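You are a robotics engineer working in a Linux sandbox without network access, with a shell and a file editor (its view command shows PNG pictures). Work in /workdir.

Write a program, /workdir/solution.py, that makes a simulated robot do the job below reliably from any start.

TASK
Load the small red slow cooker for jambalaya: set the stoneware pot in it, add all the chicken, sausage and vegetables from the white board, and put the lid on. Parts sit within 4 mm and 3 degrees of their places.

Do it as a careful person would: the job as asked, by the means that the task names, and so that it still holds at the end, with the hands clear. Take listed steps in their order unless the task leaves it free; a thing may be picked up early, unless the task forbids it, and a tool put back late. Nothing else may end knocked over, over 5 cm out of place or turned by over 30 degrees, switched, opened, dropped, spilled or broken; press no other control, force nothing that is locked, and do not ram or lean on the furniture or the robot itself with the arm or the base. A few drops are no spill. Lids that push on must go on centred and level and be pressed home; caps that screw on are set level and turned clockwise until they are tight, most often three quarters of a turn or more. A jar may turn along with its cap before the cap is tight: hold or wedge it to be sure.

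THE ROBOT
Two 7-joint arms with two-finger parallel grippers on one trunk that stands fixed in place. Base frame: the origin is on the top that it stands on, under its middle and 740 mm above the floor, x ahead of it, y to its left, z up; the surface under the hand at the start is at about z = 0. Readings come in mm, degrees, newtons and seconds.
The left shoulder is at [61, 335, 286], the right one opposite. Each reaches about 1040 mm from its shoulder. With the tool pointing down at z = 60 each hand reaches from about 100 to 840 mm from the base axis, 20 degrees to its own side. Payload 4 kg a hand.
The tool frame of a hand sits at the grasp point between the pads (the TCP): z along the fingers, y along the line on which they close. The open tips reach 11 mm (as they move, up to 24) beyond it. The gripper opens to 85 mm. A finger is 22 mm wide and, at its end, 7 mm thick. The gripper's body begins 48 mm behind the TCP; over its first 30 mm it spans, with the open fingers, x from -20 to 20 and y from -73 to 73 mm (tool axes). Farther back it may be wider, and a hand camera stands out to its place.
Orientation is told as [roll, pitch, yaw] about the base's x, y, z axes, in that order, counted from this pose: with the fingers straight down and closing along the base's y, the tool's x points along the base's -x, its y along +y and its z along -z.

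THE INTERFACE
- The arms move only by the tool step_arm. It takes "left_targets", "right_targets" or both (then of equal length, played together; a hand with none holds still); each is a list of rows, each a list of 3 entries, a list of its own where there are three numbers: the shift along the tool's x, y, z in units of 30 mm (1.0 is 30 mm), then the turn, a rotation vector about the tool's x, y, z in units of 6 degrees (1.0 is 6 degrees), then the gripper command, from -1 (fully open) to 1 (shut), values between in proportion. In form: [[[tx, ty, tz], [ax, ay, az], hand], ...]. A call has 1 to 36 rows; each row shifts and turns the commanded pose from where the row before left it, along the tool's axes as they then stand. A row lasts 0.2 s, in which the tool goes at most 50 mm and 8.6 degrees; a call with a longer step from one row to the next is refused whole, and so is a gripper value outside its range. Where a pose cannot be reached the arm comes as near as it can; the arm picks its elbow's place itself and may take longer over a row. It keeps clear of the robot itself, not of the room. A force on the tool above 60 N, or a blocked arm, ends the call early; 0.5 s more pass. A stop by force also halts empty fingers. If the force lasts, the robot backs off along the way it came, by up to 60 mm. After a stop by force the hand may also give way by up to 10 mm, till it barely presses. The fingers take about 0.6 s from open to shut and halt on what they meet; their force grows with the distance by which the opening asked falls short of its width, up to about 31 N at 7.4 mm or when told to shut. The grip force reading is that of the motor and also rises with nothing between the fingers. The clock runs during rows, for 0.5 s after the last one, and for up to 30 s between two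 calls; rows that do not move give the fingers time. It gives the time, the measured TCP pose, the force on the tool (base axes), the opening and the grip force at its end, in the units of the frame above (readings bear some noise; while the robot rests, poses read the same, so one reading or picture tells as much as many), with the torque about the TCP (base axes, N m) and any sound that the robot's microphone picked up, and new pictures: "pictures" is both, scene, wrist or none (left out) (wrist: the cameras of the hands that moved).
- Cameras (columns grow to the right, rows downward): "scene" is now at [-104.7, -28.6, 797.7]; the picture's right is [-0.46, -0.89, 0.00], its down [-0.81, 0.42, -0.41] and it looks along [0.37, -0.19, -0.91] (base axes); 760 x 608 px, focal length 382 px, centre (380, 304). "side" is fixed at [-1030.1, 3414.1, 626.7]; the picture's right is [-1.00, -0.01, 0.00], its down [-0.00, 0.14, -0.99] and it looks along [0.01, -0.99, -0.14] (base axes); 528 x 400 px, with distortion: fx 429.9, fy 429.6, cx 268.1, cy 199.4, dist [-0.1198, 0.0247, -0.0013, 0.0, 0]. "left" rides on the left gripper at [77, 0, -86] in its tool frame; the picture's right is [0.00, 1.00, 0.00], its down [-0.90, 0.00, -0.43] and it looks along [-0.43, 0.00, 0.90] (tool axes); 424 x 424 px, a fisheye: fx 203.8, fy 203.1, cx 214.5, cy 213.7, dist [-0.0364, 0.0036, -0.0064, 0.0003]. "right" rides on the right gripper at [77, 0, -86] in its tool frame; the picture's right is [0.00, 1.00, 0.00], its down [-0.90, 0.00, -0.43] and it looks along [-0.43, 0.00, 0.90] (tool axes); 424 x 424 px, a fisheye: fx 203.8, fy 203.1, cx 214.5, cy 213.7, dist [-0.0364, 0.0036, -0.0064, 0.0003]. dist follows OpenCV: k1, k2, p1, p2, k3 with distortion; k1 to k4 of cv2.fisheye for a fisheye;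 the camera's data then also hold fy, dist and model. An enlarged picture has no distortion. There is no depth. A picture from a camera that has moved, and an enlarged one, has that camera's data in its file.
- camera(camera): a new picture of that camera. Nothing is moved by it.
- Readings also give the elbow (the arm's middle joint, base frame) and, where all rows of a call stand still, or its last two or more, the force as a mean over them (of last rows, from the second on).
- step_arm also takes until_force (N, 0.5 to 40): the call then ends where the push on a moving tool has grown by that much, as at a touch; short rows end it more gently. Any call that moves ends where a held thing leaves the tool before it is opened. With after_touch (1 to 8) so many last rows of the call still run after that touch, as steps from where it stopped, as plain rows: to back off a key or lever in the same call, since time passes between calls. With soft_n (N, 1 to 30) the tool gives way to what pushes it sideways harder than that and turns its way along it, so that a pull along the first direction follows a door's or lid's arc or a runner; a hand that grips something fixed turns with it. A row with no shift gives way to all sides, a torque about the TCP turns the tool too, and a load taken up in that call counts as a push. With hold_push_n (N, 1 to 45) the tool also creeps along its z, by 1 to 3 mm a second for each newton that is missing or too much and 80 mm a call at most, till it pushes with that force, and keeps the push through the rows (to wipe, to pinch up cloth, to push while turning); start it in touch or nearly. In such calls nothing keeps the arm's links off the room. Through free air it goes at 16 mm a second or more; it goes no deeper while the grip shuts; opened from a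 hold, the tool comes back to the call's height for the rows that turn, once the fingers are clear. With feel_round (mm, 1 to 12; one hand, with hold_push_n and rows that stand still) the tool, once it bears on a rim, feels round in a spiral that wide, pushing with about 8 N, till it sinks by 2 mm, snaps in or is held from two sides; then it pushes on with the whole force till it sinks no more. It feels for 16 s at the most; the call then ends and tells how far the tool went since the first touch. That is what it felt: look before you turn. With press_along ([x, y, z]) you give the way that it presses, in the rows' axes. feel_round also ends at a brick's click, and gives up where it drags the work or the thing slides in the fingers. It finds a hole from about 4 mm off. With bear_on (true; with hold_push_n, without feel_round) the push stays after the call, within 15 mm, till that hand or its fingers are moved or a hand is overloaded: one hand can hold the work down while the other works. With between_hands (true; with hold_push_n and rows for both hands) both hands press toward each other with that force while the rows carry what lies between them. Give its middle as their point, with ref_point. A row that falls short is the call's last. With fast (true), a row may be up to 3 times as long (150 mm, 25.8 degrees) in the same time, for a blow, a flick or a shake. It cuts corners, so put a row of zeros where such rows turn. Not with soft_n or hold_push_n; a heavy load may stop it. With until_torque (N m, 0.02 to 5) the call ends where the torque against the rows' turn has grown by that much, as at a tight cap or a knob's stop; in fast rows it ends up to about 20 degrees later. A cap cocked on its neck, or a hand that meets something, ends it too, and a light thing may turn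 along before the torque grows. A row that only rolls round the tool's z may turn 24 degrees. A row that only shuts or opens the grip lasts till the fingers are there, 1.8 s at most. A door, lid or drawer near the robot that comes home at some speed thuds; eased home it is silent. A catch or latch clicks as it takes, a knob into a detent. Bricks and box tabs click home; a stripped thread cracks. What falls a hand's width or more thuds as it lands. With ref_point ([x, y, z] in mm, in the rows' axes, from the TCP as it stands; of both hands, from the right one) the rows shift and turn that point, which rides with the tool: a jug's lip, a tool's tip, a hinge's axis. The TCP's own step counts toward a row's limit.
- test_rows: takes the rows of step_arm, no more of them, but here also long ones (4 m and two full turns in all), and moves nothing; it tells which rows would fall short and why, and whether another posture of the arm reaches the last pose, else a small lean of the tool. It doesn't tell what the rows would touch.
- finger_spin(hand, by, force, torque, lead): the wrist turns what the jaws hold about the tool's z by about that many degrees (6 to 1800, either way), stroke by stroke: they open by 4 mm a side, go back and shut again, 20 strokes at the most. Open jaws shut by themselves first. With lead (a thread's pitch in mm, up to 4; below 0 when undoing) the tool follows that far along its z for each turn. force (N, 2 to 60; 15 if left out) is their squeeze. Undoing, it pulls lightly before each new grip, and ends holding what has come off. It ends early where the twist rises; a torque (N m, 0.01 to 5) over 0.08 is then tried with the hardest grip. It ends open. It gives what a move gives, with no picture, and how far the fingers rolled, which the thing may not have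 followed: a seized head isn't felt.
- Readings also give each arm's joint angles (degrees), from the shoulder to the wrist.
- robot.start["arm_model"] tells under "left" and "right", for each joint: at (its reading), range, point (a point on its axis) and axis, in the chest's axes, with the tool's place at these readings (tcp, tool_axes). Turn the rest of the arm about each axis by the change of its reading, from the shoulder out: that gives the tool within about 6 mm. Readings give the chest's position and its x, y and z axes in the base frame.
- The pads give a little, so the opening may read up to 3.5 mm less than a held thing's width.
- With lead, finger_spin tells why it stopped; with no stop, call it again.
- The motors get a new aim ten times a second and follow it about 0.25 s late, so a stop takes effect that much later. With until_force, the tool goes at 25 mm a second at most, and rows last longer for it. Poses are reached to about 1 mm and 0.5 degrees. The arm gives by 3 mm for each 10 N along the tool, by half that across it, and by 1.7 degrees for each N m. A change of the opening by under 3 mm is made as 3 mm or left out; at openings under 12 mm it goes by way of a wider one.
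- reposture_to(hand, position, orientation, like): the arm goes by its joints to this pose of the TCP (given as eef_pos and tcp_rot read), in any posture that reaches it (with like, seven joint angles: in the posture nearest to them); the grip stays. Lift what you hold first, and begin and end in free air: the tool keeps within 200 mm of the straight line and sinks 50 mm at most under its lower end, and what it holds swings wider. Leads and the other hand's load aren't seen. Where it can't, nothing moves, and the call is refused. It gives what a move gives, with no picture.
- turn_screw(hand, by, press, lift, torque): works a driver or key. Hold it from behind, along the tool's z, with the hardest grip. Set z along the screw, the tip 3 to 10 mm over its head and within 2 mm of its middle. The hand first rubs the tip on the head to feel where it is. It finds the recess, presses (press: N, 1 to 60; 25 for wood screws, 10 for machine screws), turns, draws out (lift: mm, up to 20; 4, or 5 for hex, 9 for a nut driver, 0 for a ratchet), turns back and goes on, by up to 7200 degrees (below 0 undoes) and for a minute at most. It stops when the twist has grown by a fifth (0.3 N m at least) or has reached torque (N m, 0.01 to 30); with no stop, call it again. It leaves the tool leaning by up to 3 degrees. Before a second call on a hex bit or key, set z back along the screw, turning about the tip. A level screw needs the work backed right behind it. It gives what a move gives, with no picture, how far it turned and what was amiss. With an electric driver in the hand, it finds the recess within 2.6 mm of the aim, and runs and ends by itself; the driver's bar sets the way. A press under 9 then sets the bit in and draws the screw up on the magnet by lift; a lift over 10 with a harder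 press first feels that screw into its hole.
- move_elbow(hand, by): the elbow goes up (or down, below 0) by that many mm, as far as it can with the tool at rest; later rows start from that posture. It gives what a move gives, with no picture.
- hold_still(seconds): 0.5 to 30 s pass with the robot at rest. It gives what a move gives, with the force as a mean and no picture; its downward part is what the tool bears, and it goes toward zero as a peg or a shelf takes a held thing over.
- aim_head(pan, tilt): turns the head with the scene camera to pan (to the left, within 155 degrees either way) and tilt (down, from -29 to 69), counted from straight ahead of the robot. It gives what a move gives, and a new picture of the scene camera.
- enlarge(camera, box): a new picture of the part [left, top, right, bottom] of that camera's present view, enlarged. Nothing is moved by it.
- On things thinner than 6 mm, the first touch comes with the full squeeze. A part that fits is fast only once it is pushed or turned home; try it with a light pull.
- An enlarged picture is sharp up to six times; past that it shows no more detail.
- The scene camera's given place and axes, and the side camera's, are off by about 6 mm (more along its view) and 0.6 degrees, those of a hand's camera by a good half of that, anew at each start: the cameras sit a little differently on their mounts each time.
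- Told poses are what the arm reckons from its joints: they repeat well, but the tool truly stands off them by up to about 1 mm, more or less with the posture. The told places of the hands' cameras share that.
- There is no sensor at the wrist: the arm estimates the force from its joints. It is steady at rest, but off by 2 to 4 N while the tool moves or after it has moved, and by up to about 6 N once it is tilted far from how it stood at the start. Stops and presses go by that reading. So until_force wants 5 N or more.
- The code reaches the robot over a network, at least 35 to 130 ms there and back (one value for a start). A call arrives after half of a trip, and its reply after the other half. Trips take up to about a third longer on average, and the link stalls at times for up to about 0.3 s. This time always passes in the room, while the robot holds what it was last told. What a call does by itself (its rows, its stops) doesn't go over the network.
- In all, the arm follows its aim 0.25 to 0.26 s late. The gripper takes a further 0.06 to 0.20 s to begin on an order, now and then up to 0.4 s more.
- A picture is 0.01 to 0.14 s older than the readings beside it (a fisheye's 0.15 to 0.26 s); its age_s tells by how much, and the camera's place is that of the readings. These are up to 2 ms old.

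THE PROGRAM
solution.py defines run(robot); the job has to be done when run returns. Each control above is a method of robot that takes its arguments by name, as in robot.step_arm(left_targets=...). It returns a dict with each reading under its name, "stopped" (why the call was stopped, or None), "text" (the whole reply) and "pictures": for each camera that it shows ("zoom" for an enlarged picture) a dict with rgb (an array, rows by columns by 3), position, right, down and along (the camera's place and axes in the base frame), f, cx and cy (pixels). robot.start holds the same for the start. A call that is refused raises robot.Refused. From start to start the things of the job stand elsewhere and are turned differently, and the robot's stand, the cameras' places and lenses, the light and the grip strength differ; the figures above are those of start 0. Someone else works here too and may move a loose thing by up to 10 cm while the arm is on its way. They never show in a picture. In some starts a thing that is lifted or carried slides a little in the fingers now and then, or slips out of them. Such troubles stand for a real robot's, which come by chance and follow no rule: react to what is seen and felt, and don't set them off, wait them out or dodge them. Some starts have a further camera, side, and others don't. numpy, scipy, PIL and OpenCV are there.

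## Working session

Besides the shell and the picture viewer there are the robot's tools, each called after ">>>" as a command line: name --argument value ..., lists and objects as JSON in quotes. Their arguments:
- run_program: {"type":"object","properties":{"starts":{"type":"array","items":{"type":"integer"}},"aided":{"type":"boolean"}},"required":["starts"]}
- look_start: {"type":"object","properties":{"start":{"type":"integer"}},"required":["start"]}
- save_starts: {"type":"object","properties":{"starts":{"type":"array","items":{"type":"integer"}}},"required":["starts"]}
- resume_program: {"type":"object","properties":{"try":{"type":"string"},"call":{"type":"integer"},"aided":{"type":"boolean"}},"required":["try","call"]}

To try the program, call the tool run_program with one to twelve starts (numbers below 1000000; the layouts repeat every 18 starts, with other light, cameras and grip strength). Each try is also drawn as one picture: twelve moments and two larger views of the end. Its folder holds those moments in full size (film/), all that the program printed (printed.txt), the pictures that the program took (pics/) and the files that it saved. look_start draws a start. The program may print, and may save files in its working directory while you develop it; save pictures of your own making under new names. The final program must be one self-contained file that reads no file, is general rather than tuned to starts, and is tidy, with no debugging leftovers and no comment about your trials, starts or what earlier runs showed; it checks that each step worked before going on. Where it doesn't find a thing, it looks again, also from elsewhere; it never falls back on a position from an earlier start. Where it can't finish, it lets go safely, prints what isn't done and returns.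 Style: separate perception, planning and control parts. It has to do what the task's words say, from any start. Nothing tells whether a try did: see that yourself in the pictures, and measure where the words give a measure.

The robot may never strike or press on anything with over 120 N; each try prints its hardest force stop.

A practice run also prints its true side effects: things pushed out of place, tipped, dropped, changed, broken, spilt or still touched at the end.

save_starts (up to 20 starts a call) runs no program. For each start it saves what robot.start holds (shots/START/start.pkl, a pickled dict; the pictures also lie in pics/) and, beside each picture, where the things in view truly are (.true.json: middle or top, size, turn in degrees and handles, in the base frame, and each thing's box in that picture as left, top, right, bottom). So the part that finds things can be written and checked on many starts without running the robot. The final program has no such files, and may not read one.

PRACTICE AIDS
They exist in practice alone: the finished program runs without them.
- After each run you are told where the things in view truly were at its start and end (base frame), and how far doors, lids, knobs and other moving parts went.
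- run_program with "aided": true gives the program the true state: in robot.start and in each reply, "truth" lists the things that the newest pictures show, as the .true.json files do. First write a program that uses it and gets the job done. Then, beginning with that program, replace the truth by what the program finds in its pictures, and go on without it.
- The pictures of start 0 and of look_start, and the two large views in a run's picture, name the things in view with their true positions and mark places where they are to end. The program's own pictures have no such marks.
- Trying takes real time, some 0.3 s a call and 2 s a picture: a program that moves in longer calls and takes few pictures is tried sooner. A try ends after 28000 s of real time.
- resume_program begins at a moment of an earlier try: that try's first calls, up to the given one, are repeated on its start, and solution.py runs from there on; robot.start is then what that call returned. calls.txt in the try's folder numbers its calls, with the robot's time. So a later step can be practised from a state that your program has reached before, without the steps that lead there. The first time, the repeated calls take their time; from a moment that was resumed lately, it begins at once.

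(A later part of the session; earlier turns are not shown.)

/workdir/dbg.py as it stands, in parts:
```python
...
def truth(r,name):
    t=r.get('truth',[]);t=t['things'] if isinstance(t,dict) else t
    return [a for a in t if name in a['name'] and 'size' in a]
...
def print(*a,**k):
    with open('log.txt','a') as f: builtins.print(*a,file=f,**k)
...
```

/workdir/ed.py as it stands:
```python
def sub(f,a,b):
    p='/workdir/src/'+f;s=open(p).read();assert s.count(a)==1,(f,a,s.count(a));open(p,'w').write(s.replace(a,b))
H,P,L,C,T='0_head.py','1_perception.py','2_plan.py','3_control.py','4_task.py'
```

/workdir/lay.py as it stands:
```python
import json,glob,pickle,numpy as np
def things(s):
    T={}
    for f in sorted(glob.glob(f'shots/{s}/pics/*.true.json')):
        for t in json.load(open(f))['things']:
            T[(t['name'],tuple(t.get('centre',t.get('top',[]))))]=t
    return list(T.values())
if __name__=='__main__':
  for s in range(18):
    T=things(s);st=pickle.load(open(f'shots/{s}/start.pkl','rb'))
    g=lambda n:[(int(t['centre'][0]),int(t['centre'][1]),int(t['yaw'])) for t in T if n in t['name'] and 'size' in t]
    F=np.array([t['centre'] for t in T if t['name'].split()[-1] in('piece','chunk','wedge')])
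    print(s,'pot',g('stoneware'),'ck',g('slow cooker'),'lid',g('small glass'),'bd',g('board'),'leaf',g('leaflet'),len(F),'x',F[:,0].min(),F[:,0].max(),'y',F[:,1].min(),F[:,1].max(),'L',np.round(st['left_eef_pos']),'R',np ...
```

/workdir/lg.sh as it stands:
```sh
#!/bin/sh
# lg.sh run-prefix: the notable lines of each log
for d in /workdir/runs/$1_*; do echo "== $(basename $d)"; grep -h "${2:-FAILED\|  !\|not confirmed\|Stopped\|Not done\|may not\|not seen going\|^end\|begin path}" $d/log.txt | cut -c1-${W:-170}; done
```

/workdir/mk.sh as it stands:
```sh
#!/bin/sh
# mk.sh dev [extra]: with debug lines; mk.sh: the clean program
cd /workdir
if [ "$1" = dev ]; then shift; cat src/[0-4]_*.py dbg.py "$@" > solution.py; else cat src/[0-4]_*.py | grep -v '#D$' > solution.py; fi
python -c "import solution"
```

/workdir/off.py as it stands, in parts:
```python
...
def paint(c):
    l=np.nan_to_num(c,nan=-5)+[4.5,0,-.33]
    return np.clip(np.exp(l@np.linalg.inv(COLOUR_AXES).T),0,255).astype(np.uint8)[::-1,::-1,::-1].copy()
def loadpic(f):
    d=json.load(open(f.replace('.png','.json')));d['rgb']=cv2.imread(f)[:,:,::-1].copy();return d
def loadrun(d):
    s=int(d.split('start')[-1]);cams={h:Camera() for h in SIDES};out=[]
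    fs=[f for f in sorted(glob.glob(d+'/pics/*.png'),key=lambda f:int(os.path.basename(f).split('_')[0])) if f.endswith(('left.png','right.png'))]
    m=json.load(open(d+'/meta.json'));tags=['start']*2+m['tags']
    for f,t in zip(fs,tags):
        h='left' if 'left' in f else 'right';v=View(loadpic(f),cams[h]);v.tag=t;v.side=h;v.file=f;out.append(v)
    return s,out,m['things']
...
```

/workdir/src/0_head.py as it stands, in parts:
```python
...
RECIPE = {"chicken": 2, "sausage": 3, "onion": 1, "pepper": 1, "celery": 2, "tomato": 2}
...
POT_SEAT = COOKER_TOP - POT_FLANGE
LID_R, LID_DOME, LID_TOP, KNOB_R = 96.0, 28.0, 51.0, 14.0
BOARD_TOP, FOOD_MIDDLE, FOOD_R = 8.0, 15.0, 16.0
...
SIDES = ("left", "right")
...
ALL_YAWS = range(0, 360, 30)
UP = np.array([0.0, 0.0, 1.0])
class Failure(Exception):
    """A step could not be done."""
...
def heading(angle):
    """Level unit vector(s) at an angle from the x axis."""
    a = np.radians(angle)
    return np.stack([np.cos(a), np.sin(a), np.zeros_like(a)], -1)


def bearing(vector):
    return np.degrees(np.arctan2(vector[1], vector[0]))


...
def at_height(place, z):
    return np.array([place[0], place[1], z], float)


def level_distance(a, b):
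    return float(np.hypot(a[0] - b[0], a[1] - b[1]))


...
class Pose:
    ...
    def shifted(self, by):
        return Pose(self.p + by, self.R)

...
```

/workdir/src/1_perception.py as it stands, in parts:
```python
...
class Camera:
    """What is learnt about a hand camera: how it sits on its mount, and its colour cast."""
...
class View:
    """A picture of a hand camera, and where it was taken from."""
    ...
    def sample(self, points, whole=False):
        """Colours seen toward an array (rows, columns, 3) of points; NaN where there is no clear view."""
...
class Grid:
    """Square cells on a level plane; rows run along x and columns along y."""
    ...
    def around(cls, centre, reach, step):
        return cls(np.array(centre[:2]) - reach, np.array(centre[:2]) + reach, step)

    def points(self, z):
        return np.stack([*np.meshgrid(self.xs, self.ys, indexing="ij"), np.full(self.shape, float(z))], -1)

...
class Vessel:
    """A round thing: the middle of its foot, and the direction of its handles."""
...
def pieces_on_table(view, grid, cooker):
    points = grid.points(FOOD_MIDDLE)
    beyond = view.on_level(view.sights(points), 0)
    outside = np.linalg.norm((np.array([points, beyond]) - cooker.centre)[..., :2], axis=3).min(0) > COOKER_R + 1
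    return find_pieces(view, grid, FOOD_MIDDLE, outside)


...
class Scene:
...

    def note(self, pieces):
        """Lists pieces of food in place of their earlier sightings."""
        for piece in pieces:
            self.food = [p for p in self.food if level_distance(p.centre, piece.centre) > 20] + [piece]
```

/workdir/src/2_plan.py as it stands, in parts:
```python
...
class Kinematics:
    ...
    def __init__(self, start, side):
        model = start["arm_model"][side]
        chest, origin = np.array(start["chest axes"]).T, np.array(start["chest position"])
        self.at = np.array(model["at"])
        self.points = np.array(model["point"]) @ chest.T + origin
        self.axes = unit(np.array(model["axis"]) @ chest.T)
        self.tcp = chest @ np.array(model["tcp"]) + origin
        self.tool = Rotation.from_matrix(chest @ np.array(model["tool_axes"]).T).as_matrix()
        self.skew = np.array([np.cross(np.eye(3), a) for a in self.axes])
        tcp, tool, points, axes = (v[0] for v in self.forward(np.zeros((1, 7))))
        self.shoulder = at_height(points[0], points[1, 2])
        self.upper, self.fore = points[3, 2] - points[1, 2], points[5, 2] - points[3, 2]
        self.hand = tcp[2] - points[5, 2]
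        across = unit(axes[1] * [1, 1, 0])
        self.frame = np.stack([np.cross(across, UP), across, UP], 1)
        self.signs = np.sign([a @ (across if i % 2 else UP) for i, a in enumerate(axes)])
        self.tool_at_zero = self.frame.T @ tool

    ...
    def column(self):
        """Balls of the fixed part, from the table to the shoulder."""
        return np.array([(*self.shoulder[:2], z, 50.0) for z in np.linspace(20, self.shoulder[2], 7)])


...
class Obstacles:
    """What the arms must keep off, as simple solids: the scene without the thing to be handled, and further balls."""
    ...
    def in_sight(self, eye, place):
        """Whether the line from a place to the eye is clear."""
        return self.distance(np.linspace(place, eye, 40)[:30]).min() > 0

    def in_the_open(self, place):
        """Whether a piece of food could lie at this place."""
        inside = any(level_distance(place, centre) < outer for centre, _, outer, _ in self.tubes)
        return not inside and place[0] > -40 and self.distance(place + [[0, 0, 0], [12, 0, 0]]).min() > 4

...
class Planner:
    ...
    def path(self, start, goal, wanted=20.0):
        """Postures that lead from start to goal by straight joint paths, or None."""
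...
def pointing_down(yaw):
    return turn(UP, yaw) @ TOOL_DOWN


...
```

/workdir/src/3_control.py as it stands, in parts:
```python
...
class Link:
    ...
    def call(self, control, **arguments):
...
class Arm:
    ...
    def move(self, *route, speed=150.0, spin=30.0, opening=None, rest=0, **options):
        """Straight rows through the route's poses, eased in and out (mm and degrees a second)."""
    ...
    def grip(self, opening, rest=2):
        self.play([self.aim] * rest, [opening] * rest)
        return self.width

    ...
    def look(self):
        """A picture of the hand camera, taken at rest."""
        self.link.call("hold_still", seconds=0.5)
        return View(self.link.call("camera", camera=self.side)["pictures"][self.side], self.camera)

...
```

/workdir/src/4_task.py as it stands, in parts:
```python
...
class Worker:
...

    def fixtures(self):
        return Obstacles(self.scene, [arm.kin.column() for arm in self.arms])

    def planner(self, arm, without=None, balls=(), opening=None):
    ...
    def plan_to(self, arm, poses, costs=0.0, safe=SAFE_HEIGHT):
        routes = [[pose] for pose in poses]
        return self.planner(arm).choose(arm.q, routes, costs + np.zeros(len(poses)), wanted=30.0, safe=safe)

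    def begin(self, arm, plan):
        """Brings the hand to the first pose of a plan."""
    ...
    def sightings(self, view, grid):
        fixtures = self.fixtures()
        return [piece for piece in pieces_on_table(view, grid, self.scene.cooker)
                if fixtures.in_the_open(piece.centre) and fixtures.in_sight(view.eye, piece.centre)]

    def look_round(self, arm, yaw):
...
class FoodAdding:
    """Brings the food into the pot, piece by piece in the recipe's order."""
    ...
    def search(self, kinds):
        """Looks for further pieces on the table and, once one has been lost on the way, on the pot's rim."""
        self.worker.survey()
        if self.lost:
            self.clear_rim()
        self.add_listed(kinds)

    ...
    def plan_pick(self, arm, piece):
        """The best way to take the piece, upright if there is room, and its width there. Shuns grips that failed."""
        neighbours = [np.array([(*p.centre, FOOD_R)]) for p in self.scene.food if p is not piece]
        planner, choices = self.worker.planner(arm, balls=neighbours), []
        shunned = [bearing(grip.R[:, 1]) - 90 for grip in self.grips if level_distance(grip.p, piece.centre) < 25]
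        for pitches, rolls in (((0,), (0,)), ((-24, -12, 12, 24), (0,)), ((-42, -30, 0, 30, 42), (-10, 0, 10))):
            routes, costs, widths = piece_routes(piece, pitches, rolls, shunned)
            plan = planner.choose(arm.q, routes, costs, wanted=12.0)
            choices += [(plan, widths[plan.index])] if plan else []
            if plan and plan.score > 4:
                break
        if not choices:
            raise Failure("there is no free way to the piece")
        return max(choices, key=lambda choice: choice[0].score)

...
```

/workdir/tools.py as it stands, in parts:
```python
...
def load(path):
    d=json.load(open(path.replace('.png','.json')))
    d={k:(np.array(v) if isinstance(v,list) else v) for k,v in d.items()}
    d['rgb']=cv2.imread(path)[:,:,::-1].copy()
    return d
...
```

>>> run_program --starts '[94,96,97]' --aided true

```text
start 94: the program ran to its end; ended at 1922 s after 1197 calls; force stops 0; side effects: none; picture: runs/045_start94/film.png
truly, at the start (base frame, mm): small red slow cooker middle [356.0, -290.0, 59.0], turned -90.0 degrees; black stoneware pot middle [368.0, -611.0, 48.0], turned 26.0 degrees; chicken piece middle [505.0, 79.0, 12.0], turned -125.0 degrees; chicken piece middle [75.0, 91.0, 12.0], turned 89.0 degrees; tomato chunk middle [130.0, 200.0, 10.0], turned 83.0 degrees; tomato chunk middle [104.0, -101.0, 10.0], turned -60.0 degrees; celery piece middle [318.0, 143.0, 9.0], turned 97.0 degrees; celery piece middle [172.0, -258.0, 9.0], turned -1.0 degrees; bell pepper piece middle [178.0, -68.0, 9.0], turned -2.0 degrees; onion wedge middle [372.0, -27.0, 18.0], turned 30.0 degrees; sausage piece middle [294.0, -50.0, 20.0], turned 90.0 degrees; sausage piece middle [412.0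, 115.0, 16.0], turned 128.0 degrees; sausage piece middle [294.0, 0.0, 20.0], turned 64.0 degrees; small glass lid middle [548.0, -149.0, 26.0], turned -100.0 degrees; shrimp platter leaflet middle [642.0, 185.0, 133.0], turned -90.0 degrees; cooked shrimp middle [449.0, 209.0, 16.0], turned -5.0 degrees
truly, at the end (base frame, mm): small red slow cooker middle [356.0, -290.0, 59.0], turned -90.0 degrees; black stoneware pot middle [349.0, -290.0, 84.0], turned 90.0 degrees; chicken piece middle [397.0, -314.0, 57.0], turned -16.0 degrees; chicken piece middle [360.0, -273.0, 54.0], turned 47.0 degrees; tomato chunk middle [400.0, -254.0, 56.0], turned -26.0 degrees; tomato chunk middle [357.0, -307.0, 52.0], turned -131.0 degrees; celery piece middle [306.0, -291.0, 51.0], turned 0.0 degrees; bell pepper piece middle [375.0, -342.0, 51.0], turned -152.0 degrees; onion wedge middle [395.0, -282.0, 52.0], turned -13.0 degrees; sausage piece middle [362.0, -228.0, 54.0], turned -67.0 degrees; sausage piece middle [333.0, -254.0, 56.0], turned -60.0 degrees; sausage piece middle [327.0, -328.0, 54.0], turned -14.0 degrees; small glass lid middle [348.0, -291.0, 150.0], turned -99.0 degrees; small cooker dial middle [227.0, -290.0, 49.0], turned to 0.0 degrees (shut 0.0, open 180.0); blue shrimp platter middle [368.0, 580.0, 12.0], turned -90.0 degrees
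truly, parts that move: small cooker dial turns from 0 (shut) to 180 (open) degrees: 0 at the start, 0 to 0 on the way, 0 at the end

start 96: the program ran to its end; ended at 1890 s after 1184 calls; force stops 0; side effects: none; picture: runs/045_start96/film.png
truly, at the start (base frame, mm): small red slow cooker middle [306.0, -240.0, 59.0], turned -90.0 degrees; black stoneware pot middle [263.0, -520.0, 48.0], turned 11.0 degrees; chicken piece middle [165.0, 113.0, 20.0], turned -58.0 degrees; chicken piece middle [417.0, 168.0, 12.0], turned 123.0 degrees; tomato chunk middle [300.0, -74.0, 18.0], turned 97.0 degrees; tomato chunk middle [92.0, -33.0, 10.0], turned 65.0 degrees; celery piece middle [232.0, -53.0, 17.0], turned 49.0 degrees; celery piece middle [98.0, 196.0, 9.0], turned 39.0 degrees; bell pepper piece middle [449.0, 106.0, 9.0], turned 134.0 degrees; onion wedge middle [103.0, 25.0, 10.0], turned -88.0 degrees; sausage piece middle [241.0, 6.0, 20.0], turned -115.0 degrees; sausage piece middle [93.0, -147.0, 12.0], turned -33.0 degrees; sausage piece middle [8.0, 120.0, 12.0], turned 89.0 degrees; small glass lid middle [541.0, -111.0, 26.0], turned -87.0 degrees; jambalaya leaflet middle [586.0, -452.0, 133.0], turned -94.0 degrees; shrimp platter leaflet middle [592.0, 235.0, 133.0], turned -90.0 degrees
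truly, at the end (base frame, mm): small red slow cooker middle [306.0, -240.0, 59.0], turned -90.0 degrees; black stoneware pot middle [297.0, -239.0, 84.0], turned 91.0 degrees; chicken piece middle [425.0, -84.0, 15.0], turned 91.0 degrees; chicken piece middle [340.0, -264.0, 54.0], turned 150.0 degrees; tomato chunk middle [361.0, -242.0, 58.0], turned -92.0 degrees; tomato chunk middle [284.0, -300.0, 52.0], turned -151.0 degrees; celery piece middle [326.0, -225.0, 58.0], turned -170.0 degrees; celery piece middle [305.0, -260.0, 64.0], turned -131.0 degrees; bell pepper piece middle [242.0, -208.0, 64.0], turned -173.0 degrees; onion wedge middle [348.0, -209.0, 52.0], turned -7.0 degrees; sausage piece middle [303.0, -205.0, 56.0], turned 167.0 degrees; sausage piece middle [298.0, -232.0, 54.0], turned -142.0 degrees; sausage piece middle [272.0, -202.0, 54.0], turned 26.0 degrees; small glass lid middle [298.0, -240.0, 150.0], turned -88.0 degrees; cooked shrimp middle [219.0, 425.0, 16.0], turned -20.0 degrees; blue shrimp platter middle [318.0, 630.0, 12.0], turned -90.0 degrees
truly, parts that move: small cooker dial turns from 0 (shut) to 180 (open) degrees: 0 at the start, 0 to 0 on the way, 0 at the end

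start 97: the program ran to its end; ended at 1686 s after 992 calls; force stops 0; side effects: none; picture: runs/045_start97/film.png
truly, at the start (base frame, mm): small red slow cooker middle [356.0, -190.0, 59.0], turned -90.0 degrees; black stoneware pot middle [264.0, -494.0, 48.0], turned 106.0 degrees; chicken piece middle [248.0, 259.0, 17.0], turned -91.0 degrees; chicken piece middle [379.0, 82.0, 20.0], turned 100.0 degrees; tomato chunk middle [504.0, 150.0, 10.0], turned -42.0 degrees; tomato chunk middle [130.0, -141.0, 10.0], turned -179.0 degrees; celery piece middle [387.0, 243.0, 13.0], turned -156.0 degrees; celery piece middle [296.0, 201.0, 17.0], turned -107.0 degrees; bell pepper piece middle [154.0, 35.0, 9.0], turned -114.0 degrees; onion wedge middle [245.0, 130.0, 18.0], turned 126.0 degrees; sausage piece middle [118.0, 207.0, 12.0], turned 13.0 degrees; sausage piece middle [83.0, 28.0, 12.0], turned -48.0 degrees; sausage piece middle [185.0, 36.0, 14.0], turned -93.0 degrees; small glass lid middle [539.0, -57.0, 26.0], turned -92.0 degrees; shrimp platter leaflet middle [642.0, 285.0, 133.0], turned -90.0 degrees; cooked shrimp middle [436.0, 314.0, 16.0], turned -6.0 degrees
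truly, at the end (base frame, mm): small red slow cooker middle [356.0, -190.0, 59.0], turned -90.0 degrees; black stoneware pot middle [347.0, -191.0, 84.0], turned 90.0 degrees; chicken piece middle [378.0, -146.0, 54.0], turned -116.0 degrees; chicken piece middle [291.0, -171.0, 57.0], turned 153.0 degrees; tomato chunk middle [410.0, -200.0, 56.0], turned 73.0 degrees; tomato chunk middle [339.0, -169.0, 72.0], turned 154.0 degrees; celery piece middle [349.0, -127.0, 59.0], turned -172.0 degrees; celery piece middle [304.0, -152.0, 68.0], turned -155.0 degrees; onion wedge middle [339.0, -179.0, 51.0], turned -73.0 degrees; sausage piece middle [382.0, -184.0, 54.0], turned -62.0 degrees; sausage piece middle [323.0, -206.0, 56.0], turned 54.0 degrees; small glass lid middle [346.0, -191.0, 150.0], turned -92.0 degrees; cooked shrimp middle [261.0, 481.0, 16.0], turned -19.0 degrees; jambalaya leaflet middle [616.0, -400.0, 133.0], turned -96.0 degrees; small cooker dial middle [227.0, -190.0, 49.0], turned to 0.0 degrees (shut 0.0, open 180.0); cooked shrimp middle [261.0, 399.0, 16.0], turned 21.0 degrees
truly, parts that move: small cooker dial turns from 0 (shut) to 180 (open) degrees: 0 at the start, 0 to 0 on the way, 0 at the end
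```

```bash
cd /workdir && W=170 ./lg.sh 045 "DROP\|^rim\|FAILED piece the\|FAILED put\|Stopped\|Not done\|may not\|not seen going\|^end\|lid on\|passed\|blocked"
```

```text
== 045_start94
DROP r 113 bearing 117 [('chick', 140, 12), ('celer', 181, 9)]
rim []
rim []
DROP r 106 bearing 80 [('chick', 140, 12), ('celer', 181, 9), ('sausa', 106, 144)]
DROP r 94 bearing 87 [('chick', 140, 12), ('celer', 181, 9)]
rim []
rim []
DROP r 103 bearing 63 [('chick', 140, 12), ('celer', 181, 9), ('bell ', 103, 141)]
rim [('pepper', array([ 42.6,  86.7, 111. ]))]
rim []
DROP r 94 bearing 130 [('chick', 140, 12)]
rim []
rim []
DROP r 109 bearing 76 [('chick', 140, 12), ('tomat', 110, 142)]
rim [('tomato', array([ 31.6, 102.7, 111. ]))]
DROP r 104 bearing 128 [('chick', 140, 12), ('tomat', 105, 142)]
rim [('tomato', array([-63.3,  80. , 111. ]))]
rim []
rim []
DROP r 116 bearing 119 [('chick', 181, 12)]
rim []
3 piece(s) of the recipe were not seen going in, and none is left on the table.
lid on [-0.8 -1.   0.5] 0.98 90.8
end 1921.7 ['chicken', 'sausage', 'onion', 'pepper', 'celery', 'tomato', 'tomato', 'chicken']
== 045_start96
DROP r 115 bearing 117 [('chick', 162, 15), ('tomat', 165, 18)]
rim []
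DROP r 108 bearing 80 [('tomat', 165, 18)]
rim []
FAILED piece the piece is not gripped
DROP r 96 bearing 87 [('tomat', 165, 18)]
rim []
rim []
DROP r 105 bearing 63 [('tomat', 165, 18), ('onion', 133, 10)]
rim []
DROP r 96 bearing 130 [('tomat', 165, 18)]
rim []
rim []
DROP r 111 bearing 76 [('tomat', 165, 18), ('celer', 118, 141)]
rim [('celery', array([ 23.7, 111.9, 111. ]))]
rim []
DROP r 106 bearing 128 []
DROP r 118 bearing 119 [('tomat', 167, 10)]
rim []
3 piece(s) of the recipe were not seen going in, and none is left on the table.
lid on [ 0.3 -0.5  0.5] 0.99 91.1
end 1889.7 ['chicken', 'sausage', 'sausage', 'onion', 'celery', 'celery', 'tomato', 'tomato']
== 045_start97
DROP r 114 bearing 117 [('chick', 158, 17)]
rim []
DROP r 107 bearing 80 []
rim []
DROP r 95 bearing 87 []
rim []
rim []
DROP r 104 bearing 63 []
rim []
rim []
DROP r 95 bearing 130 []
rim []
rim []
DROP r 110 bearing 76 []
DROP r 105 bearing 128 []
rim []
rim []
4 piece(s) of the recipe were not seen going in, and none is left on the table.
lid on [-1.2  0.2  0.5] 1.0 90.7
end 1686.1 ['chicken', 'sausage', 'sausage', 'pepper', 'celery', 'tomato', 'tomato']
```

```bash
cd /workdir && grep -n "chick\|SURVEY" runs/045_start96/log.txt | cut -c1-230 | head -50; echo; grep -A7 "^piece chicken" runs/045_start94/log.txt | cut -c1-190 | sed -n 9,60p
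```

```text
1:SURVEY t 57.3 (690.0, -700.0) leaf [array([495.,  30., 495., 450.]), array([ 485., -654.,  515., -236.])] ('cooker', array([ 299.5, -238.1,   -0. ])) ('pot', array([ 266.2, -519.5,    0. ])) ('lid', array([ 542.3, -110.9,    0. 
2:    11 celery(94,192) celery(235,-49) chicken(412,165) chicken(160,112) onion(98,20) pepper(445,102) sausage(2,118) sausage(238,3) sausage(93,-145) tomato(297,-70) tomato(93,-29)
31:piece chicken [160.4 111.6  15. ] right tries 0 t 158.8
33:  piece [166.  112.4  15. ] None TRUE chicken piece err [ 1.  -0.6] z [8.0, 33.0] yaw -58.0 tilt 0
38:DROP r 115 bearing 117 [('chick', 162, 15), ('tomat', 165, 18)]
41:piece chicken [166.  112.4  15. ] right tries 1 t 209.1
43:piece chicken [412.5 164.7  15. ] right tries 0 t 213.1
45:  piece [416.  168.8  15. ] None TRUE chicken piece err [-1.   0.8] z [0.0, 25.0] yaw 123.0 tilt 0
54:SURVEY t 315.6 (690.0, -695.0) leaf [array([495.,  25., 495., 445.]), array([ 475., -659.,  505., -241.])] ('cooker', array([ 298.1, -239.5,   -0. ])) ('pot', array([ 297.8, -239.5,   36. ])) ('lid', array([ 542.3, -110.9,    0
55:    10 celery(228,-56) celery(96,191) chicken(228,-97) onion(98,19) pepper(445,99) sausage(6,114) sausage(239,3) sausage(91,-146) tomato(297,-80) tomato(89,-37)
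57:piece chicken [227.6 -97.3  15. ] right tries 0 t 323.4
59:  piece [233.5 -97.6  15. ] None TRUE chicken piece err [ 4.5 -4.6] z [-3.0, 34.0] yaw 169.0 tilt 120
68:piece chicken [233.5 -97.6  15. ] right tries 1 t 367.9
70:SURVEY t 423.2 (690.0, -690.0) leaf [array([500.,  30., 500., 450.]), array([ 475., -659.,  505., -241.])] ('cooker', array([ 298.1, -239.5,   -0. ])) ('pot', array([ 297.8, -239.5,   36. ])) ('lid', array([ 542.3, -110.9,    0
112:SURVEY t 807.3 (690.0, -690.0) leaf [array([500.,  30., 500., 450.]), array([ 473., -659.,  517., -241.])] ('cooker', array([ 298.1, -239.5,   -0. ])) ('pot', array([ 297.8, -239.5,   36. ])) ('lid', array([ 542.3, -110.9,    
115:SURVEY t 870.2 (690.0, -690.0) leaf [array([500.,  30., 500., 450.]), array([500.,  35., 500., 455.]), array([ 473., -659.,  517., -241.])] ('cooker', array([ 298.1, -239.5,   -0. ])) ('pot', array([ 297.8, -239.5,   36. ])) (
130:SURVEY t 999.4 (690.0, -690.0) leaf [array([500.,  30., 500., 450.]), array([500.,  35., 500., 455.]), array([ 473., -659.,  517., -241.])] ('cooker', array([ 298.1, -239.5,   -0. ])) ('pot', array([ 297.8, -239.5,   36. ])) (
154:SURVEY t 1171.9 (690.0, -690.0) leaf [array([500.,  30., 500., 450.]), array([500.,  35., 500., 455.]), array([ 473., -659.,  517., -241.])] ('cooker', array([ 298.1, -239.5,   -0. ])) ('pot', array([ 297.8, -239.5,   36. ])) 
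157:SURVEY t 1236.4 (690.0, -690.0) leaf [array([500.,  30., 500., 450.]), array([500.,  35., 500., 455.]), array([ 473., -659.,  517., -241.])] ('cooker', array([ 298.1, -239.5,   -0. ])) ('pot', array([ 297.8, -239.5,   36. ])) 
180:SURVEY t 1424.5 (690.0, -690.0) leaf [array([500.,  30., 500., 450.]), array([500.,  35., 500., 455.]), array([ 473., -659.,  517., -241.])] ('cooker', array([ 298.1, -239.5,   -0. ])) ('pot', array([ 297.8, -239.5,   36. ])) 
238:SURVEY t 1842.5 (690.0, -690.0) leaf [array([500.,  30., 500., 450.]), array([500.,  35., 500., 455.]), array([ 473., -659.,  517., -241.])] ('cooker', array([ 298.1, -239.5,   -0. ])) ('pot', array([ 297.8, -239.5,   36. ])) 
253:end 1889.7 ['chicken', 'sausage', 'sausage', 'onion', 'celery', 'celery', 'tomato', 'tomato']

--
piece chicken [504.7  78.3  15. ] right tries 1 t 181.5
  not confirmed None
piece chicken [71.8 93.8 15. ] right tries 0 t 185.5
  grasp [75.1 92.9 15. ] slant 2 score 7.3 width 31 tcp [75.  92.8 26.4] lean 0
  piece [75.1 92.9 15. ] None TRUE chicken piece err [0.1 1.9] z [0.0, 25.0] yaw 89.0 tilt 0
  feel 0.0 None [-0.2 -1.2  1. ]
   pinch 34.5 34.8 0.4
   pinch 33.7 34.4 1.5
   deep 29.9 33.2 10.7
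  stands (0.4, array([ 0.7,  0.8, 92.5]), 108.1)
--
piece chicken [ 321.4 -156.5   15. ] right tries 0 t 292.1
  not confirmed None
SURVEY t 345.1 (740.0, -745.0) leaf [array([545., -25., 545., 395.]), array([ 550., -705.,  550., -285.])] ('cooker', array([ 348.8, -290.8,    0. ])) ('pot', array([ 349.7, -290.5,   36. ])
    10 celery(313,139) celery(173,-260) chicken(328,-155) onion(374,-27) pepper(180,-67) sausage(297,1) sausage(297,-50) sausage(413,111) tomato(106,-100) tomato(130,196)
rim []
piece chicken [ 328.  -154.8   15. ] right tries 1 t 352.6
  not confirmed None
piece sausage [293.3 -44.7  15. ] right tries 0 t 356.4
  grasp [294.4 -49.7  15. ] slant 1 score 10.9 width 30 tcp [294.5 -49.6  34.4] lean 0
  piece [294.4 -49.7  15. ] None TRUE sausage piece err [0.4 0.3] z [8.0, 32.0] yaw 90.0 tilt 0
  feel 0.0 None [-2.6 -1.   1.2]
   pinch 27.5 27.9 1.0
   pinch 27.1 27.6 1.7
--
piece chicken [ 320.9 -156.5   15. ] right tries 2 t 1668.0
  grasp [ 325.2 -150.3   15. ] slant 2 score 4.4 width 35 tcp [ 325.1 -143.8   28.7] lean 30
  piece [ 325.2 -150.3   15. ] None TRUE chicken piece err [-0.8  1.7] z [0.0, 25.0] yaw 30.0 tilt 180
  feel 0.0 None [-1.2 -0.3  1.2]
   pinch 37.6 38.0 0.6
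   pinch 37.2 37.6 1.5
   deep 33.1 36.5 10.3
    ! 1075 step_arm heard: thud
--
piece chicken [ 325.2 -150.3   15. ] left tries 3 t 1719.9
  not confirmed None
piece chicken [ 243.4 -149.3   15. ] right tries 0 t 1744.7
  grasp [ 243.6 -145.4   15. ] slant 2 score 6.0 width 30 tcp [ 242.1 -142.5   28.1] lean 12
  piece [ 243.6 -145.4   15. ] None TRUE chicken piece err [2.6 0.6] z [0.0, 25.0] yaw 78.0 tilt 180
  feel 0.0 None [-2.2 -1.   0.5]
   pinch 30.0 30.0 0.3
   pinch 28.4 28.9 1.3
   deep 24.4 27.6 12.9
  stands (0.28, array([ 2.6, -0.2, 92.5]), 107.2)
```

```bash
cd /workdir && sed -n 57,72p runs/045_start96/log.txt | cut -c1-200; cat > t16.py <<'E'
from off import *
import sys
d=sys.argv[1];c=np.array([float(a) for a in sys.argv[2].split(',')]+[15.]);lo,hi=int(sys.argv[3]),int(sys.argv[4]);k=np.array([float(a) for a in sys.argv[5].split(',')]+[0.])
cams={h:Camera() for h in SIDES};ims=[]
fs=[f for f in sorted(glob.glob(d+'/pics/*.png'),key=lambda f:int(os.path.basename(f).split('_')[0])) if f.endswith(('left.png','right.png'))]
for f in fs:
    j=json.load(open(f.replace('.png','.json')));h='left' if 'left' in f else 'right';n=int(os.path.basename(f).split('_')[0])
    if n==0: View(loadpic(f),cams[h])
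    elif lo<=n<=hi and level_distance(j['position'],c)<.75*j['position'][2]:
        v=View(loadpic(f),cams[h]);g=Grid.around(c,80,0.8);col=v.sample(g.points(15))
        if np.isnan(col[100,100,0]): continue
        ps=pieces_on_table(v,Grid.around(v.eye,360,2.0),Vessel(k))
        print(n,h,v.eye,[(p.kind,p.centre[:2],round(p.slant)) for p in ps if level_distance(p.centre,c)<40],col[97:104,97:104].mean((0,1)).round(2).tolist())
        im=paint(col);cv2.putText(im,str(n),(2,14),0,.5,(0,255,255));ims.append(im)
ims=ims[:12]
while len(ims)%6: ims.append(ims[0]*0)
cv2.imwrite('v/x.png',np.vstack([np.hstack(ims[i:i+6]) for i in range(0,len(ims),6)]))
E
python t16.py runs/045_start96 425,-84 1050 1300 298,-240
```

```text
piece chicken [227.6 -97.3  15. ] right tries 0 t 323.4
  grasp [233.5 -97.6  15. ] slant 2 score 6.3 width 34 tcp [231.1 -92.6  28.8] lean 24
  piece [233.5 -97.6  15. ] None TRUE chicken piece err [ 4.5 -4.6] z [-3.0, 34.0] yaw 169.0 tilt 120
  feel 0.0 None [-1.2  0.1  0.4]
   pinch 37.3 37.6 0.9
   pinch 36.5 37.2 2.1
   deep 32.7 34.0 5.5
    ! 217 step_arm heard: thud
DROP r 108 bearing 80 [('tomat', 165, 18)]
   red 0.0
FAILED piece forced slip
piece chicken [233.5 -97.6  15. ] right tries 1 t 367.9
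  not confirmed None
SURVEY t 423.2 (690.0, -690.0) leaf [array([500.,  30., 500., 450.]), array([ 475., -659.,  505., -241.])] ('cooker', array([ 298.1, -239.5,   -0. ])) ('pot', array([ 297.8, -239.5,   36. ])) ('lid', 
    9 celery(102,190) celery(231,-52) onion(101,24) pepper(454,104) sausage(10,116) sausage(91,-147) sausage(241,9) tomato(91,-32) tomato(299,-74)
rim []
1149 right [ 317.6 -136.6  370.8] [('chicken', array([450. , -80.2]), 22)] [-0.05999999865889549, 0.009999999776482582, 0.0]
1151 right [ 317.5 -136.6  370.9] [('chicken', array([450.1, -80.5]), 22)] [-0.05999999865889549, 0.019999999552965164, 0.019999999552965164]
1191 right [ 375.  -240.3  310.6] [('chicken', array([451. , -71.4]), 32), ('chicken', array([448.9, -90.9]), 29)] [0.07000000029802322, 0.009999999776482582, 0.03999999910593033]
1209 left [376.5 -10.5 470.5] [('chicken', array([443.6, -85.1]), 12)] [-0.28999999165534973, 0.03999999910593033, -0.009999999776482582]
1212 left [125.5  -9.9 469. ] [('chicken', array([440.9, -83.4]), 35)] [-0.10000000149011612, 0.12999999523162842, 0.09000000357627869]
1217 right [ 127.3 -240.5  473.2] [('chicken', array([449.6, -74.1]), 38)] [-0.17000000178813934, 0.009999999776482582, 0.009999999776482582]
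1220 right [ 375.8 -241.2  470.6] [('chicken', array([447.6, -75.1]), 22)] [0.029999999329447746, 0.009999999776482582, 0.029999999329447746]
1229 right [ 298.8 -241.7  413.7] [('chicken', array([451.2, -76.5]), 29)] [0.05000000074505806, 0.019999999552965164, 0.019999999552965164]
1232 right [ 297.6 -239.7  377.4] [] [0.05000000074505806, 0.019999999552965164, 0.029999999329447746]
1235 right [ 543.7 -111.4  241.7] [('chicken', array([445.6, -78. ]), 25)] [0.15000000596046448, 0.05000000074505806, 0.07000000029802322]
1239 right [581.2 -45.3 231.8] [('chicken', array([443.1, -80.8]), 33)] [0.4699999988079071, 0.12999999523162842, 0.14000000059604645]
1245 right [ 336.7 -173.2  295.7] [('chicken', array([430.6, -81.1]), 25)] [0.33000001311302185, 0.2199999988079071, 0.12999999523162842]
1251 right [ 297.2 -239.4  365.1] [] [0.3100000023841858, 0.20999999344348907, 0.12999999523162842]
```

View /workdir/v/x.png

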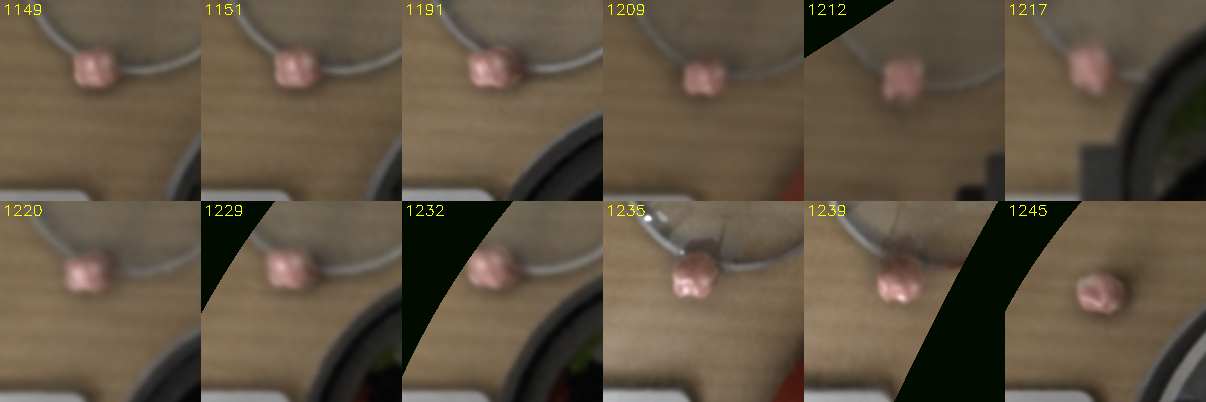

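```bash
cd /workdir && cat > t17.py <<'E'
from off import *
import sys,re
ims=[];N=0
for d in sorted(sum([glob.glob(f'runs/{a}_*') for a in sys.argv[1:]],[])):
    L=open(d+'/log.txt').read()
    S=[l for l in L.split('\n') if l.startswith('SURVEY')]
    def get(n,l): return np.array([float(x) for x in re.search(n+r"', array\(\[(.*?)\]",l).group(1).split(',')])
    try: lid,k=get('lid',S[-1]),get('cooker',S[-1])
    except Exception: continue
    cams={h:Camera() for h in SIDES}
    fs=[f for f in sorted(glob.glob(d+'/pics/*.png'),key=lambda f:int(os.path.basename(f).split('_')[0])) if f.endswith(('left.png','right.png'))]
    for f in fs[:-4]:
        j=json.load(open(f.replace('.png','.json')));h='left' if 'left' in f else 'right';n=int(os.path.basename(f).split('_')[0])
        z=j['position'][2];dist=level_distance(j['position'],lid)
        if n==0: View(loadpic(f),cams[h])
        elif (z>440 and dist<420) or (abs(z-235)<12 and dist<230):
            v=View(loadpic(f),cams[h]);N+=1
            ps=[p for p in pieces_on_table(v,Grid.around(lid,170,2.0 if z>440 else 1.25),Vessel(k)) if level_distance(p.centre,lid)<LID_R+16 and p.slant<36]
            for p in ps:
                print(d[5:],n,round(z),p.kind,round(level_distance(p.centre,lid)))
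                im=paint(v.sample(Grid.around(p.centre,80,0.8).points(15)));cv2.putText(im,f'{d[5:]} {n}',(2,14),0,.45,(0,255,255));ims.append(im)
print(N,len(ims))
ims=ims[:18]
while len(ims)%6: ims.append(ims[0]*0)
if ims: cv2.imwrite('v/x.png',np.vstack([np.hstack(ims[i:i+6]) for i in range(0,len(ims),6)]))
E
python t17.py 037 038 039 041 042 043 2>&1 | tail -30
```

```text
037_start54 870 236 chicken 92
038_start61 672 469 chicken 102
038_start61 672 469 chicken 109
528 3
```

View /workdir/v/x.png

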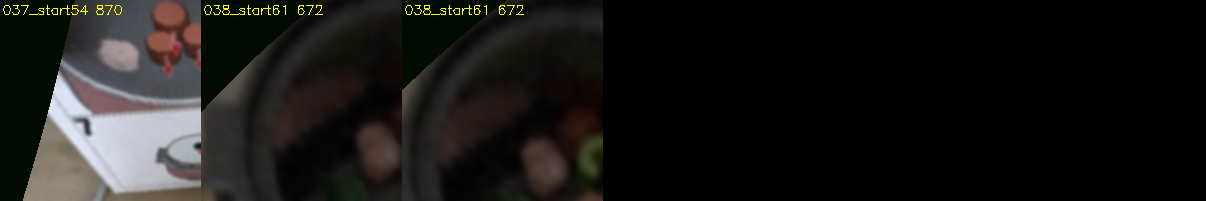

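```bash
cd /workdir && python - <<'E'
from ed import *
sub(H,"LID_R, LID_DOME, LID_TOP, KNOB_R = 96.0, 28.0, 51.0, 14.0","LID_R, LID_EDGE, LID_DOME, LID_TOP, KNOB_R = 96.0, 6.0, 28.0, 51.0, 14.0")
sub(P,'''    def note(self, pieces):''','''    def floor_at(self, place):
        """How far the lid, if it lies there, keeps the fingers off the table."""
        share = (level_distance(place, self.lid.centre) - 12) / LID_R if self.lid else 1
        return LID_DOME - (LID_DOME - LID_EDGE) * share ** 2 if share < 1 else 0

    def note(self, pieces):''')
sub(T,'''    def fixtures(self):
        return Obstacles(self.scene, [arm.kin.column() for arm in self.arms])
''','''    def fixtures(self, without=None):
        return Obstacles(self.scene, [arm.kin.column() for arm in self.arms], without)
''')
sub(T,'''        fixtures = self.fixtures()
        return [piece for piece in pieces_on_table(view, grid, self.scene.cooker)
                if fixtures.in_the_open(piece.centre) and fixtures.in_sight(view.eye, piece.centre)]
''','''        """The pieces that a view shows on the table, the board or the lid."""
        fixtures = self.fixtures(without=self.scene.lid)
        pieces = [piece for piece in pieces_on_table(view, grid, self.scene.cooker)
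                  if fixtures.in_the_open(piece.centre) and fixtures.in_sight(view.eye, piece.centre)]
        for piece in pieces:
            piece.centre[2] += self.scene.floor_at(piece.centre)
        return pieces
''')
sub(T,'''        planner, choices = self.worker.planner(arm, balls=neighbours), []
''','''        below = self.scene.lid if self.scene.floor_at(piece.centre) else None
        planner, choices = self.worker.planner(arm, without=below, balls=neighbours), []
''')
E
cat > exp.py <<'E'
_hover=FoodAdding.hover;ST={'n':0,'kinds':[]}
RNG=np.random.default_rng(5)
def hover(s,arm):
    ST['n']+=1
    if ST['n']%2==1 and ST["n"]<22 and arm.side=='right':
        c=s.scene.lid.centre;r=RNG.uniform(55,108)+(c[1]%7-3);d=heading(RNG.uniform(90,200))
        poses=[Pose(at_height(c+r*d,195),pointing_down(y)) for y in ALL_YAWS]
        s.worker.begin(arm,s.worker.plan_to(arm,poses));arm.move(arm.aim.shifted(-(135 if ST['n']%4==1 else 60)*UP))
        arm.grip(50,3);arm.link.call('hold_still',seconds=2)
        arm.move(arm.aim.shifted(120*UP));arm.look()
        T=[t for t in truth(arm.link.seen,'') if any(k in t['name'] for k in RECIPE)]
        print('DROP r',round(r),'bearing',round(bearing(d)),[(t['name'][:5],round(level_distance(t['centre'],c)),round(t['centre'][2])) for t in T if level_distance(t['centre'],c)<140])
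        raise Failure('forced slip')
    return _hover(s,arm)
FoodAdding.hover=hover
E
./mk.sh dev exp.py
```

```text
(no output)
```

>>> run_program --starts '[98,99]' --aided true

```text
start 98: the program ran to its end; ended at 1924 s after 1219 calls; force stops 0; side effects: none; picture: runs/046_start98/film.png
truly, at the start (base frame, mm): small red slow cooker middle [356.0, -290.0, 59.0], turned -90.0 degrees; black stoneware pot middle [217.0, -573.0, 48.0], turned -170.0 degrees; chicken piece middle [467.0, 14.0, 12.0], turned 139.0 degrees; chicken piece middle [137.0, -130.0, 12.0], turned 5.0 degrees; tomato chunk middle [462.0, 94.0, 10.0], turned -177.0 degrees; tomato chunk middle [392.0, -59.0, 18.0], turned -89.0 degrees; celery piece middle [363.0, 83.0, 17.0], turned 4.0 degrees; celery piece middle [146.0, 130.0, 9.0], turned 53.0 degrees; bell pepper piece middle [124.0, -53.0, 9.0], turned -143.0 degrees; onion wedge middle [143.0, -195.0, 10.0], turned 98.0 degrees; sausage piece middle [214.0, 51.0, 20.0], turned -96.0 degrees; sausage piece middle [357.0, 27.0, 20.0], turned -28.0 degrees; sausage piece middle [195.0, -252.0, 12.0], turned 69.0 degrees; small glass lid middle [574.0, -150.0, 26.0], turned -95.0 degrees; jambalaya leaflet middle [605.0, -487.0, 133.0], turned -93.0 degrees; white cutting board middle [306.0, -2.0, 4.0], turned -90.0 degrees
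truly, at the end (base frame, mm): small red slow cooker middle [356.0, -290.0, 59.0], turned -90.0 degrees; black stoneware pot middle [349.0, -291.0, 84.0], turned -90.0 degrees; chicken piece middle [388.0, -314.0, 54.0], turned 152.0 degrees; chicken piece middle [331.0, -298.0, 54.0], turned -27.0 degrees; tomato chunk middle [303.0, -318.0, 52.0], turned 140.0 degrees; celery piece middle [346.0, -269.0, 61.0], turned -166.0 degrees; bell pepper piece middle [367.0, -251.0, 52.0], turned 68.0 degrees; onion wedge middle [346.0, -203.0, 142.0], turned 4.0 degrees; sausage piece middle [349.0, -334.0, 54.0], turned 128.0 degrees; sausage piece middle [390.0, -270.0, 54.0], turned -68.0 degrees; small glass lid middle [350.0, -291.0, 150.0], turned -95.0 degrees; small cooker dial middle [227.0, -290.0, 49.0], turned to 0.0 degrees (shut 0.0, open 180.0); blue shrimp platter middle [368.0, 580.0, 12.0], turned -90.0 degrees
truly, parts that move: small cooker dial turns from 0 (shut) to 180 (open) degrees: 0 at the start, 0 to 0 on the way, 0 at the end

start 99: the program ran to its end; ended at 2128 s after 1384 calls; force stops 0; side effects: none; picture: runs/046_start99/film.png
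truly, at the start (base frame, mm): small red slow cooker middle [356.0, -190.0, 59.0], turned -90.0 degrees; black stoneware pot middle [271.0, -484.0, 48.0], turned -89.0 degrees; chicken piece middle [270.0, 165.0, 20.0], turned 152.0 degrees; chicken piece middle [170.0, 266.0, 12.0], turned 129.0 degrees; tomato chunk middle [505.0, 90.0, 10.0], turned -83.0 degrees; tomato chunk middle [447.0, 16.0, 10.0], turned -108.0 degrees; celery piece middle [251.0, -14.0, 17.0], turned 29.0 degrees; celery piece middle [483.0, 180.0, 9.0], turned -97.0 degrees; bell pepper piece middle [154.0, 40.0, 9.0], turned -105.0 degrees; onion wedge middle [153.0, -48.0, 10.0], turned -116.0 degrees; sausage piece middle [221.0, 74.0, 20.0], turned 10.0 degrees; sausage piece middle [379.0, 241.0, 12.0], turned -89.0 degrees; sausage piece middle [150.0, -118.0, 12.0], turned 20.0 degrees; small glass lid middle [587.0, -60.0, 26.0], turned -88.0 degrees; jambalaya leaflet middle [634.0, -407.0, 133.0], turned -91.0 degrees; shrimp platter leaflet middle [642.0, 285.0, 133.0], turned -90.0 degrees
truly, at the end (base frame, mm): small red slow cooker middle [356.0, -191.0, 59.0], turned -90.0 degrees; black stoneware pot middle [348.0, -192.0, 84.0], turned -91.0 degrees; chicken piece middle [371.0, -236.0, 57.0], turned 62.0 degrees; chicken piece middle [347.0, -187.0, 54.0], turned 125.0 degrees; tomato chunk middle [347.0, -234.0, 79.0], turned -91.0 degrees; tomato chunk middle [404.0, -225.0, 56.0], turned -104.0 degrees; celery piece middle [383.0, -162.0, 60.0], turned 113.0 degrees; celery piece middle [320.0, -172.0, 72.0], turned 146.0 degrees; bell pepper piece middle [290.0, -154.0, 58.0], turned 171.0 degrees; onion wedge middle [313.0, -170.0, 51.0], turned 150.0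 degrees; sausage piece middle [348.0, -148.0, 54.0], turned -80.0 degrees; sausage piece middle [325.0, -229.0, 56.0], turned -122.0 degrees; sausage piece middle [392.0, -192.0, 54.0], turned -125.0 degrees; small glass lid middle [347.0, -191.0, 150.0], turned -88.0 degrees; cooked shrimp middle [269.0, 475.0, 16.0], turned -20.0 degrees; small cooker dial middle [227.0, -190.0, 49.0], turned to 0.0 degrees (shut 0.0, open 180.0)
truly, parts that move: small cooker dial turns from 0 (shut) to 180 (open) degrees: 0 at the start, 0 to 0 on the way, 0 at the end
```

```bash
cd /workdir && W=150 ./lg.sh 046 "DROP\|^piece\|not conf\|FAILED piece the\|FAILED put\|Stopped\|Not done\|may not\|not seen going\|^end\|lid on\|passed\|blocked" | sed 's/ t [0-9.]*$//; s/  */ /g'
```

```text
== 046_start98
piece chicken [ 141.2 -132.5 15. ] right tries 0
DROP r 97 bearing 179 [('chick', 99, 17)]
piece chicken [ 138.9 -129.6 15. ] right tries 1
 not confirmed None
piece chicken [466.1 16.2 15. ] right tries 0
piece chicken [ 473.5 -143.7 24.4] right tries 0
DROP r 82 bearing 121 [('chick', 101, 16)]
piece chicken [ 474.3 -145. 24.8] right tries 1
 not confirmed None
piece chicken [507.9 -74.1 23.9] right tries 0
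piece sausage [ 195.7 -253. 15. ] left tries 0
piece sausage [357.7 28.6 15. ] right tries 0
piece sausage [214.8 51.3 15. ] right tries 0
DROP r 57 bearing 132 [('sausa', 114, 12)]
piece sausage [214.2 50.6 15. ] right tries 1
 not confirmed None
piece sausage [490.8 -74. 15. ] right tries 1
piece onion [ 141.2 -191.1 15. ] right tries 0
DROP r 76 bearing 95 [('onion', 88, 18)]
piece onion [ 141.7 -192.4 15. ] right tries 1
 not confirmed None
piece pepper [124.2 -55.8 15. ] right tries 0
piece celery [362.5 85.5 15. ] right tries 0
DROP r 57 bearing -160 [('celer', 93, 14), ('onion', 88, 18)]
piece celery [363.3 82.8 15. ] right tries 1
 not confirmed None
piece celery [146.4 130.6 15. ] right tries 0
piece celery [ 486.5 -191.6 26.2] right tries 0
DROP r 89 bearing 116 [('celer', 94, 15), ('onion', 88, 18)]
piece celery [ 489.6 -191.3 27.4] right tries 1
 not confirmed None
piece celery [531.8 -67. 26.9] right tries 1
piece tomato [390.6 -56.7 15. ] right tries 0
DROP r 78 bearing -163 [('tomat', 109, 13), ('onion', 88, 18)]
piece tomato [391.6 -59.9 15. ] right tries 1
 not confirmed None
piece tomato [458.3 93.9 15. ] right tries 0
piece tomato [ 467.1 -180.2 15. ] right tries 1
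DROP r 102 bearing -177 [('tomat', 98, 15), ('onion', 88, 18)]
piece tomato [ 467.7 -180.1 15. ] left tries 3
 not confirmed None
piece tomato [ 475.4 -145.9 25.2] right tries 2
FAILED piece the piece has slipped from the fingers
piece tomato [ 475.2 -147.6 25.2] left tries 3
piece onion [569.8 -59.4 27.7] right tries 0
 not confirmed None
1 piece(s) of the recipe were not seen going in, and none is left on the table.
lid on [ 1. -0. 0.5] 0.94 91.1
end 1923.9 ['chicken', 'chicken', 'sausage', 'sausage', 'sausage', 'pepper', 'celery', 'celery', 'tomato', 'tomato']
== 046_start99
piece chicken [269.1 162.1 15. ] right tries 0
DROP r 98 bearing 179 [('chick', 101, 16)]
piece chicken [267.5 164.5 15. ] right tries 1
 not confirmed None
piece chicken [170.2 265.2 15. ] right tries 0
piece chicken [485.9 -59.8 24.2] right tries 0
DROP r 83 bearing 121 [('chick', 108, 15)]
piece chicken [483.5 -58.5 23.2] right tries 1
 not confirmed None
piece chicken [494.2 -6.6 21.6] right tries 0
piece sausage [ 150.3 -120.2 15. ] right tries 0
DROP r 58 bearing 132 [('sausa', 59, 28)]
piece sausage [ 150.4 -117.4 15. ] right tries 1
 not confirmed None
piece sausage [220.7 71.3 15. ] right tries 0
piece sausage [381.4 241. 15. ] right tries 0
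DROP r 77 bearing 95 [('sausa', 123, 14), ('sausa', 59, 28)]
piece sausage [378.7 241.7 15. ] right tries 1
 not confirmed None
piece sausage [548.6 -13.7 37.6] right tries 0
piece sausage [570.7 63.1 15. ] right tries 0
DROP r 58 bearing -160 [('sausa', 139, 14)]
piece sausage [571.2 62.9 15. ] right tries 1
 not confirmed None
piece sausage [ 477.2 -136.4 15. ] right tries 0
piece onion [151.4 -47.1 15. ] right tries 0
DROP r 90 bearing 116 [('onion', 120, 9)]
piece onion [150.3 -50.9 15. ] right tries 1
 not confirmed None
piece onion [530.8 44.4 15. ] right tries 0
FAILED piece the piece has slipped from the fingers
piece onion [531.4 46.7 15. ] right tries 1
DROP r 78 bearing -163 [('onion', 116, 9)]
piece onion [532.9 45.9 15. ] right tries 2
piece pepper [153.8 37.5 15. ] right tries 0
FAILED piece the piece is not gripped
piece pepper [153.8 39.1 15. ] right tries 1
 not confirmed None
piece pepper [174.2 -42.8 15. ] right tries 1
DROP r 103 bearing -177 [('bell ', 106, 12)]
piece pepper [175.5 -42.9 15. ] right tries 2
 not confirmed None
piece pepper [481.2 -65.6 22.1] right tries 2
piece celery [252.7 -18.2 15. ] right tries 0
DROP r 76 bearing 144 [('celer', 83, 18)]
piece celery [251.2 -13.9 15. ] right tries 1
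 not confirmed None
piece celery [482.3 179.9 15. ] right tries 0
piece celery [519.8 -13.5 31.5] right tries 0
DROP r 91 bearing 97 [('celer', 99, 13)]
piece celery [518.3 -13.6 31.2] right tries 1
 not confirmed None
piece celery [584.3 36.7 25.9] right tries 0
piece tomato [448.7 15.6 15. ] right tries 0
DROP r 85 bearing 120 [('tomat', 97, 15)]
piece tomato [447.3 15.6 15. ] right tries 1
 not confirmed None
piece tomato [532.5 20.8 25.7] right tries 1
piece tomato [505.4 88.8 15. ] right tries 0
lid on [-1.1 1.2 0.5] 1.0 91.2
end 2128.0 ['chicken', 'chicken', 'sausage', 'sausage', 'sausage', 'onion', 'pepper', 'celery', 'celery', 'tomato', 'tomato']
```

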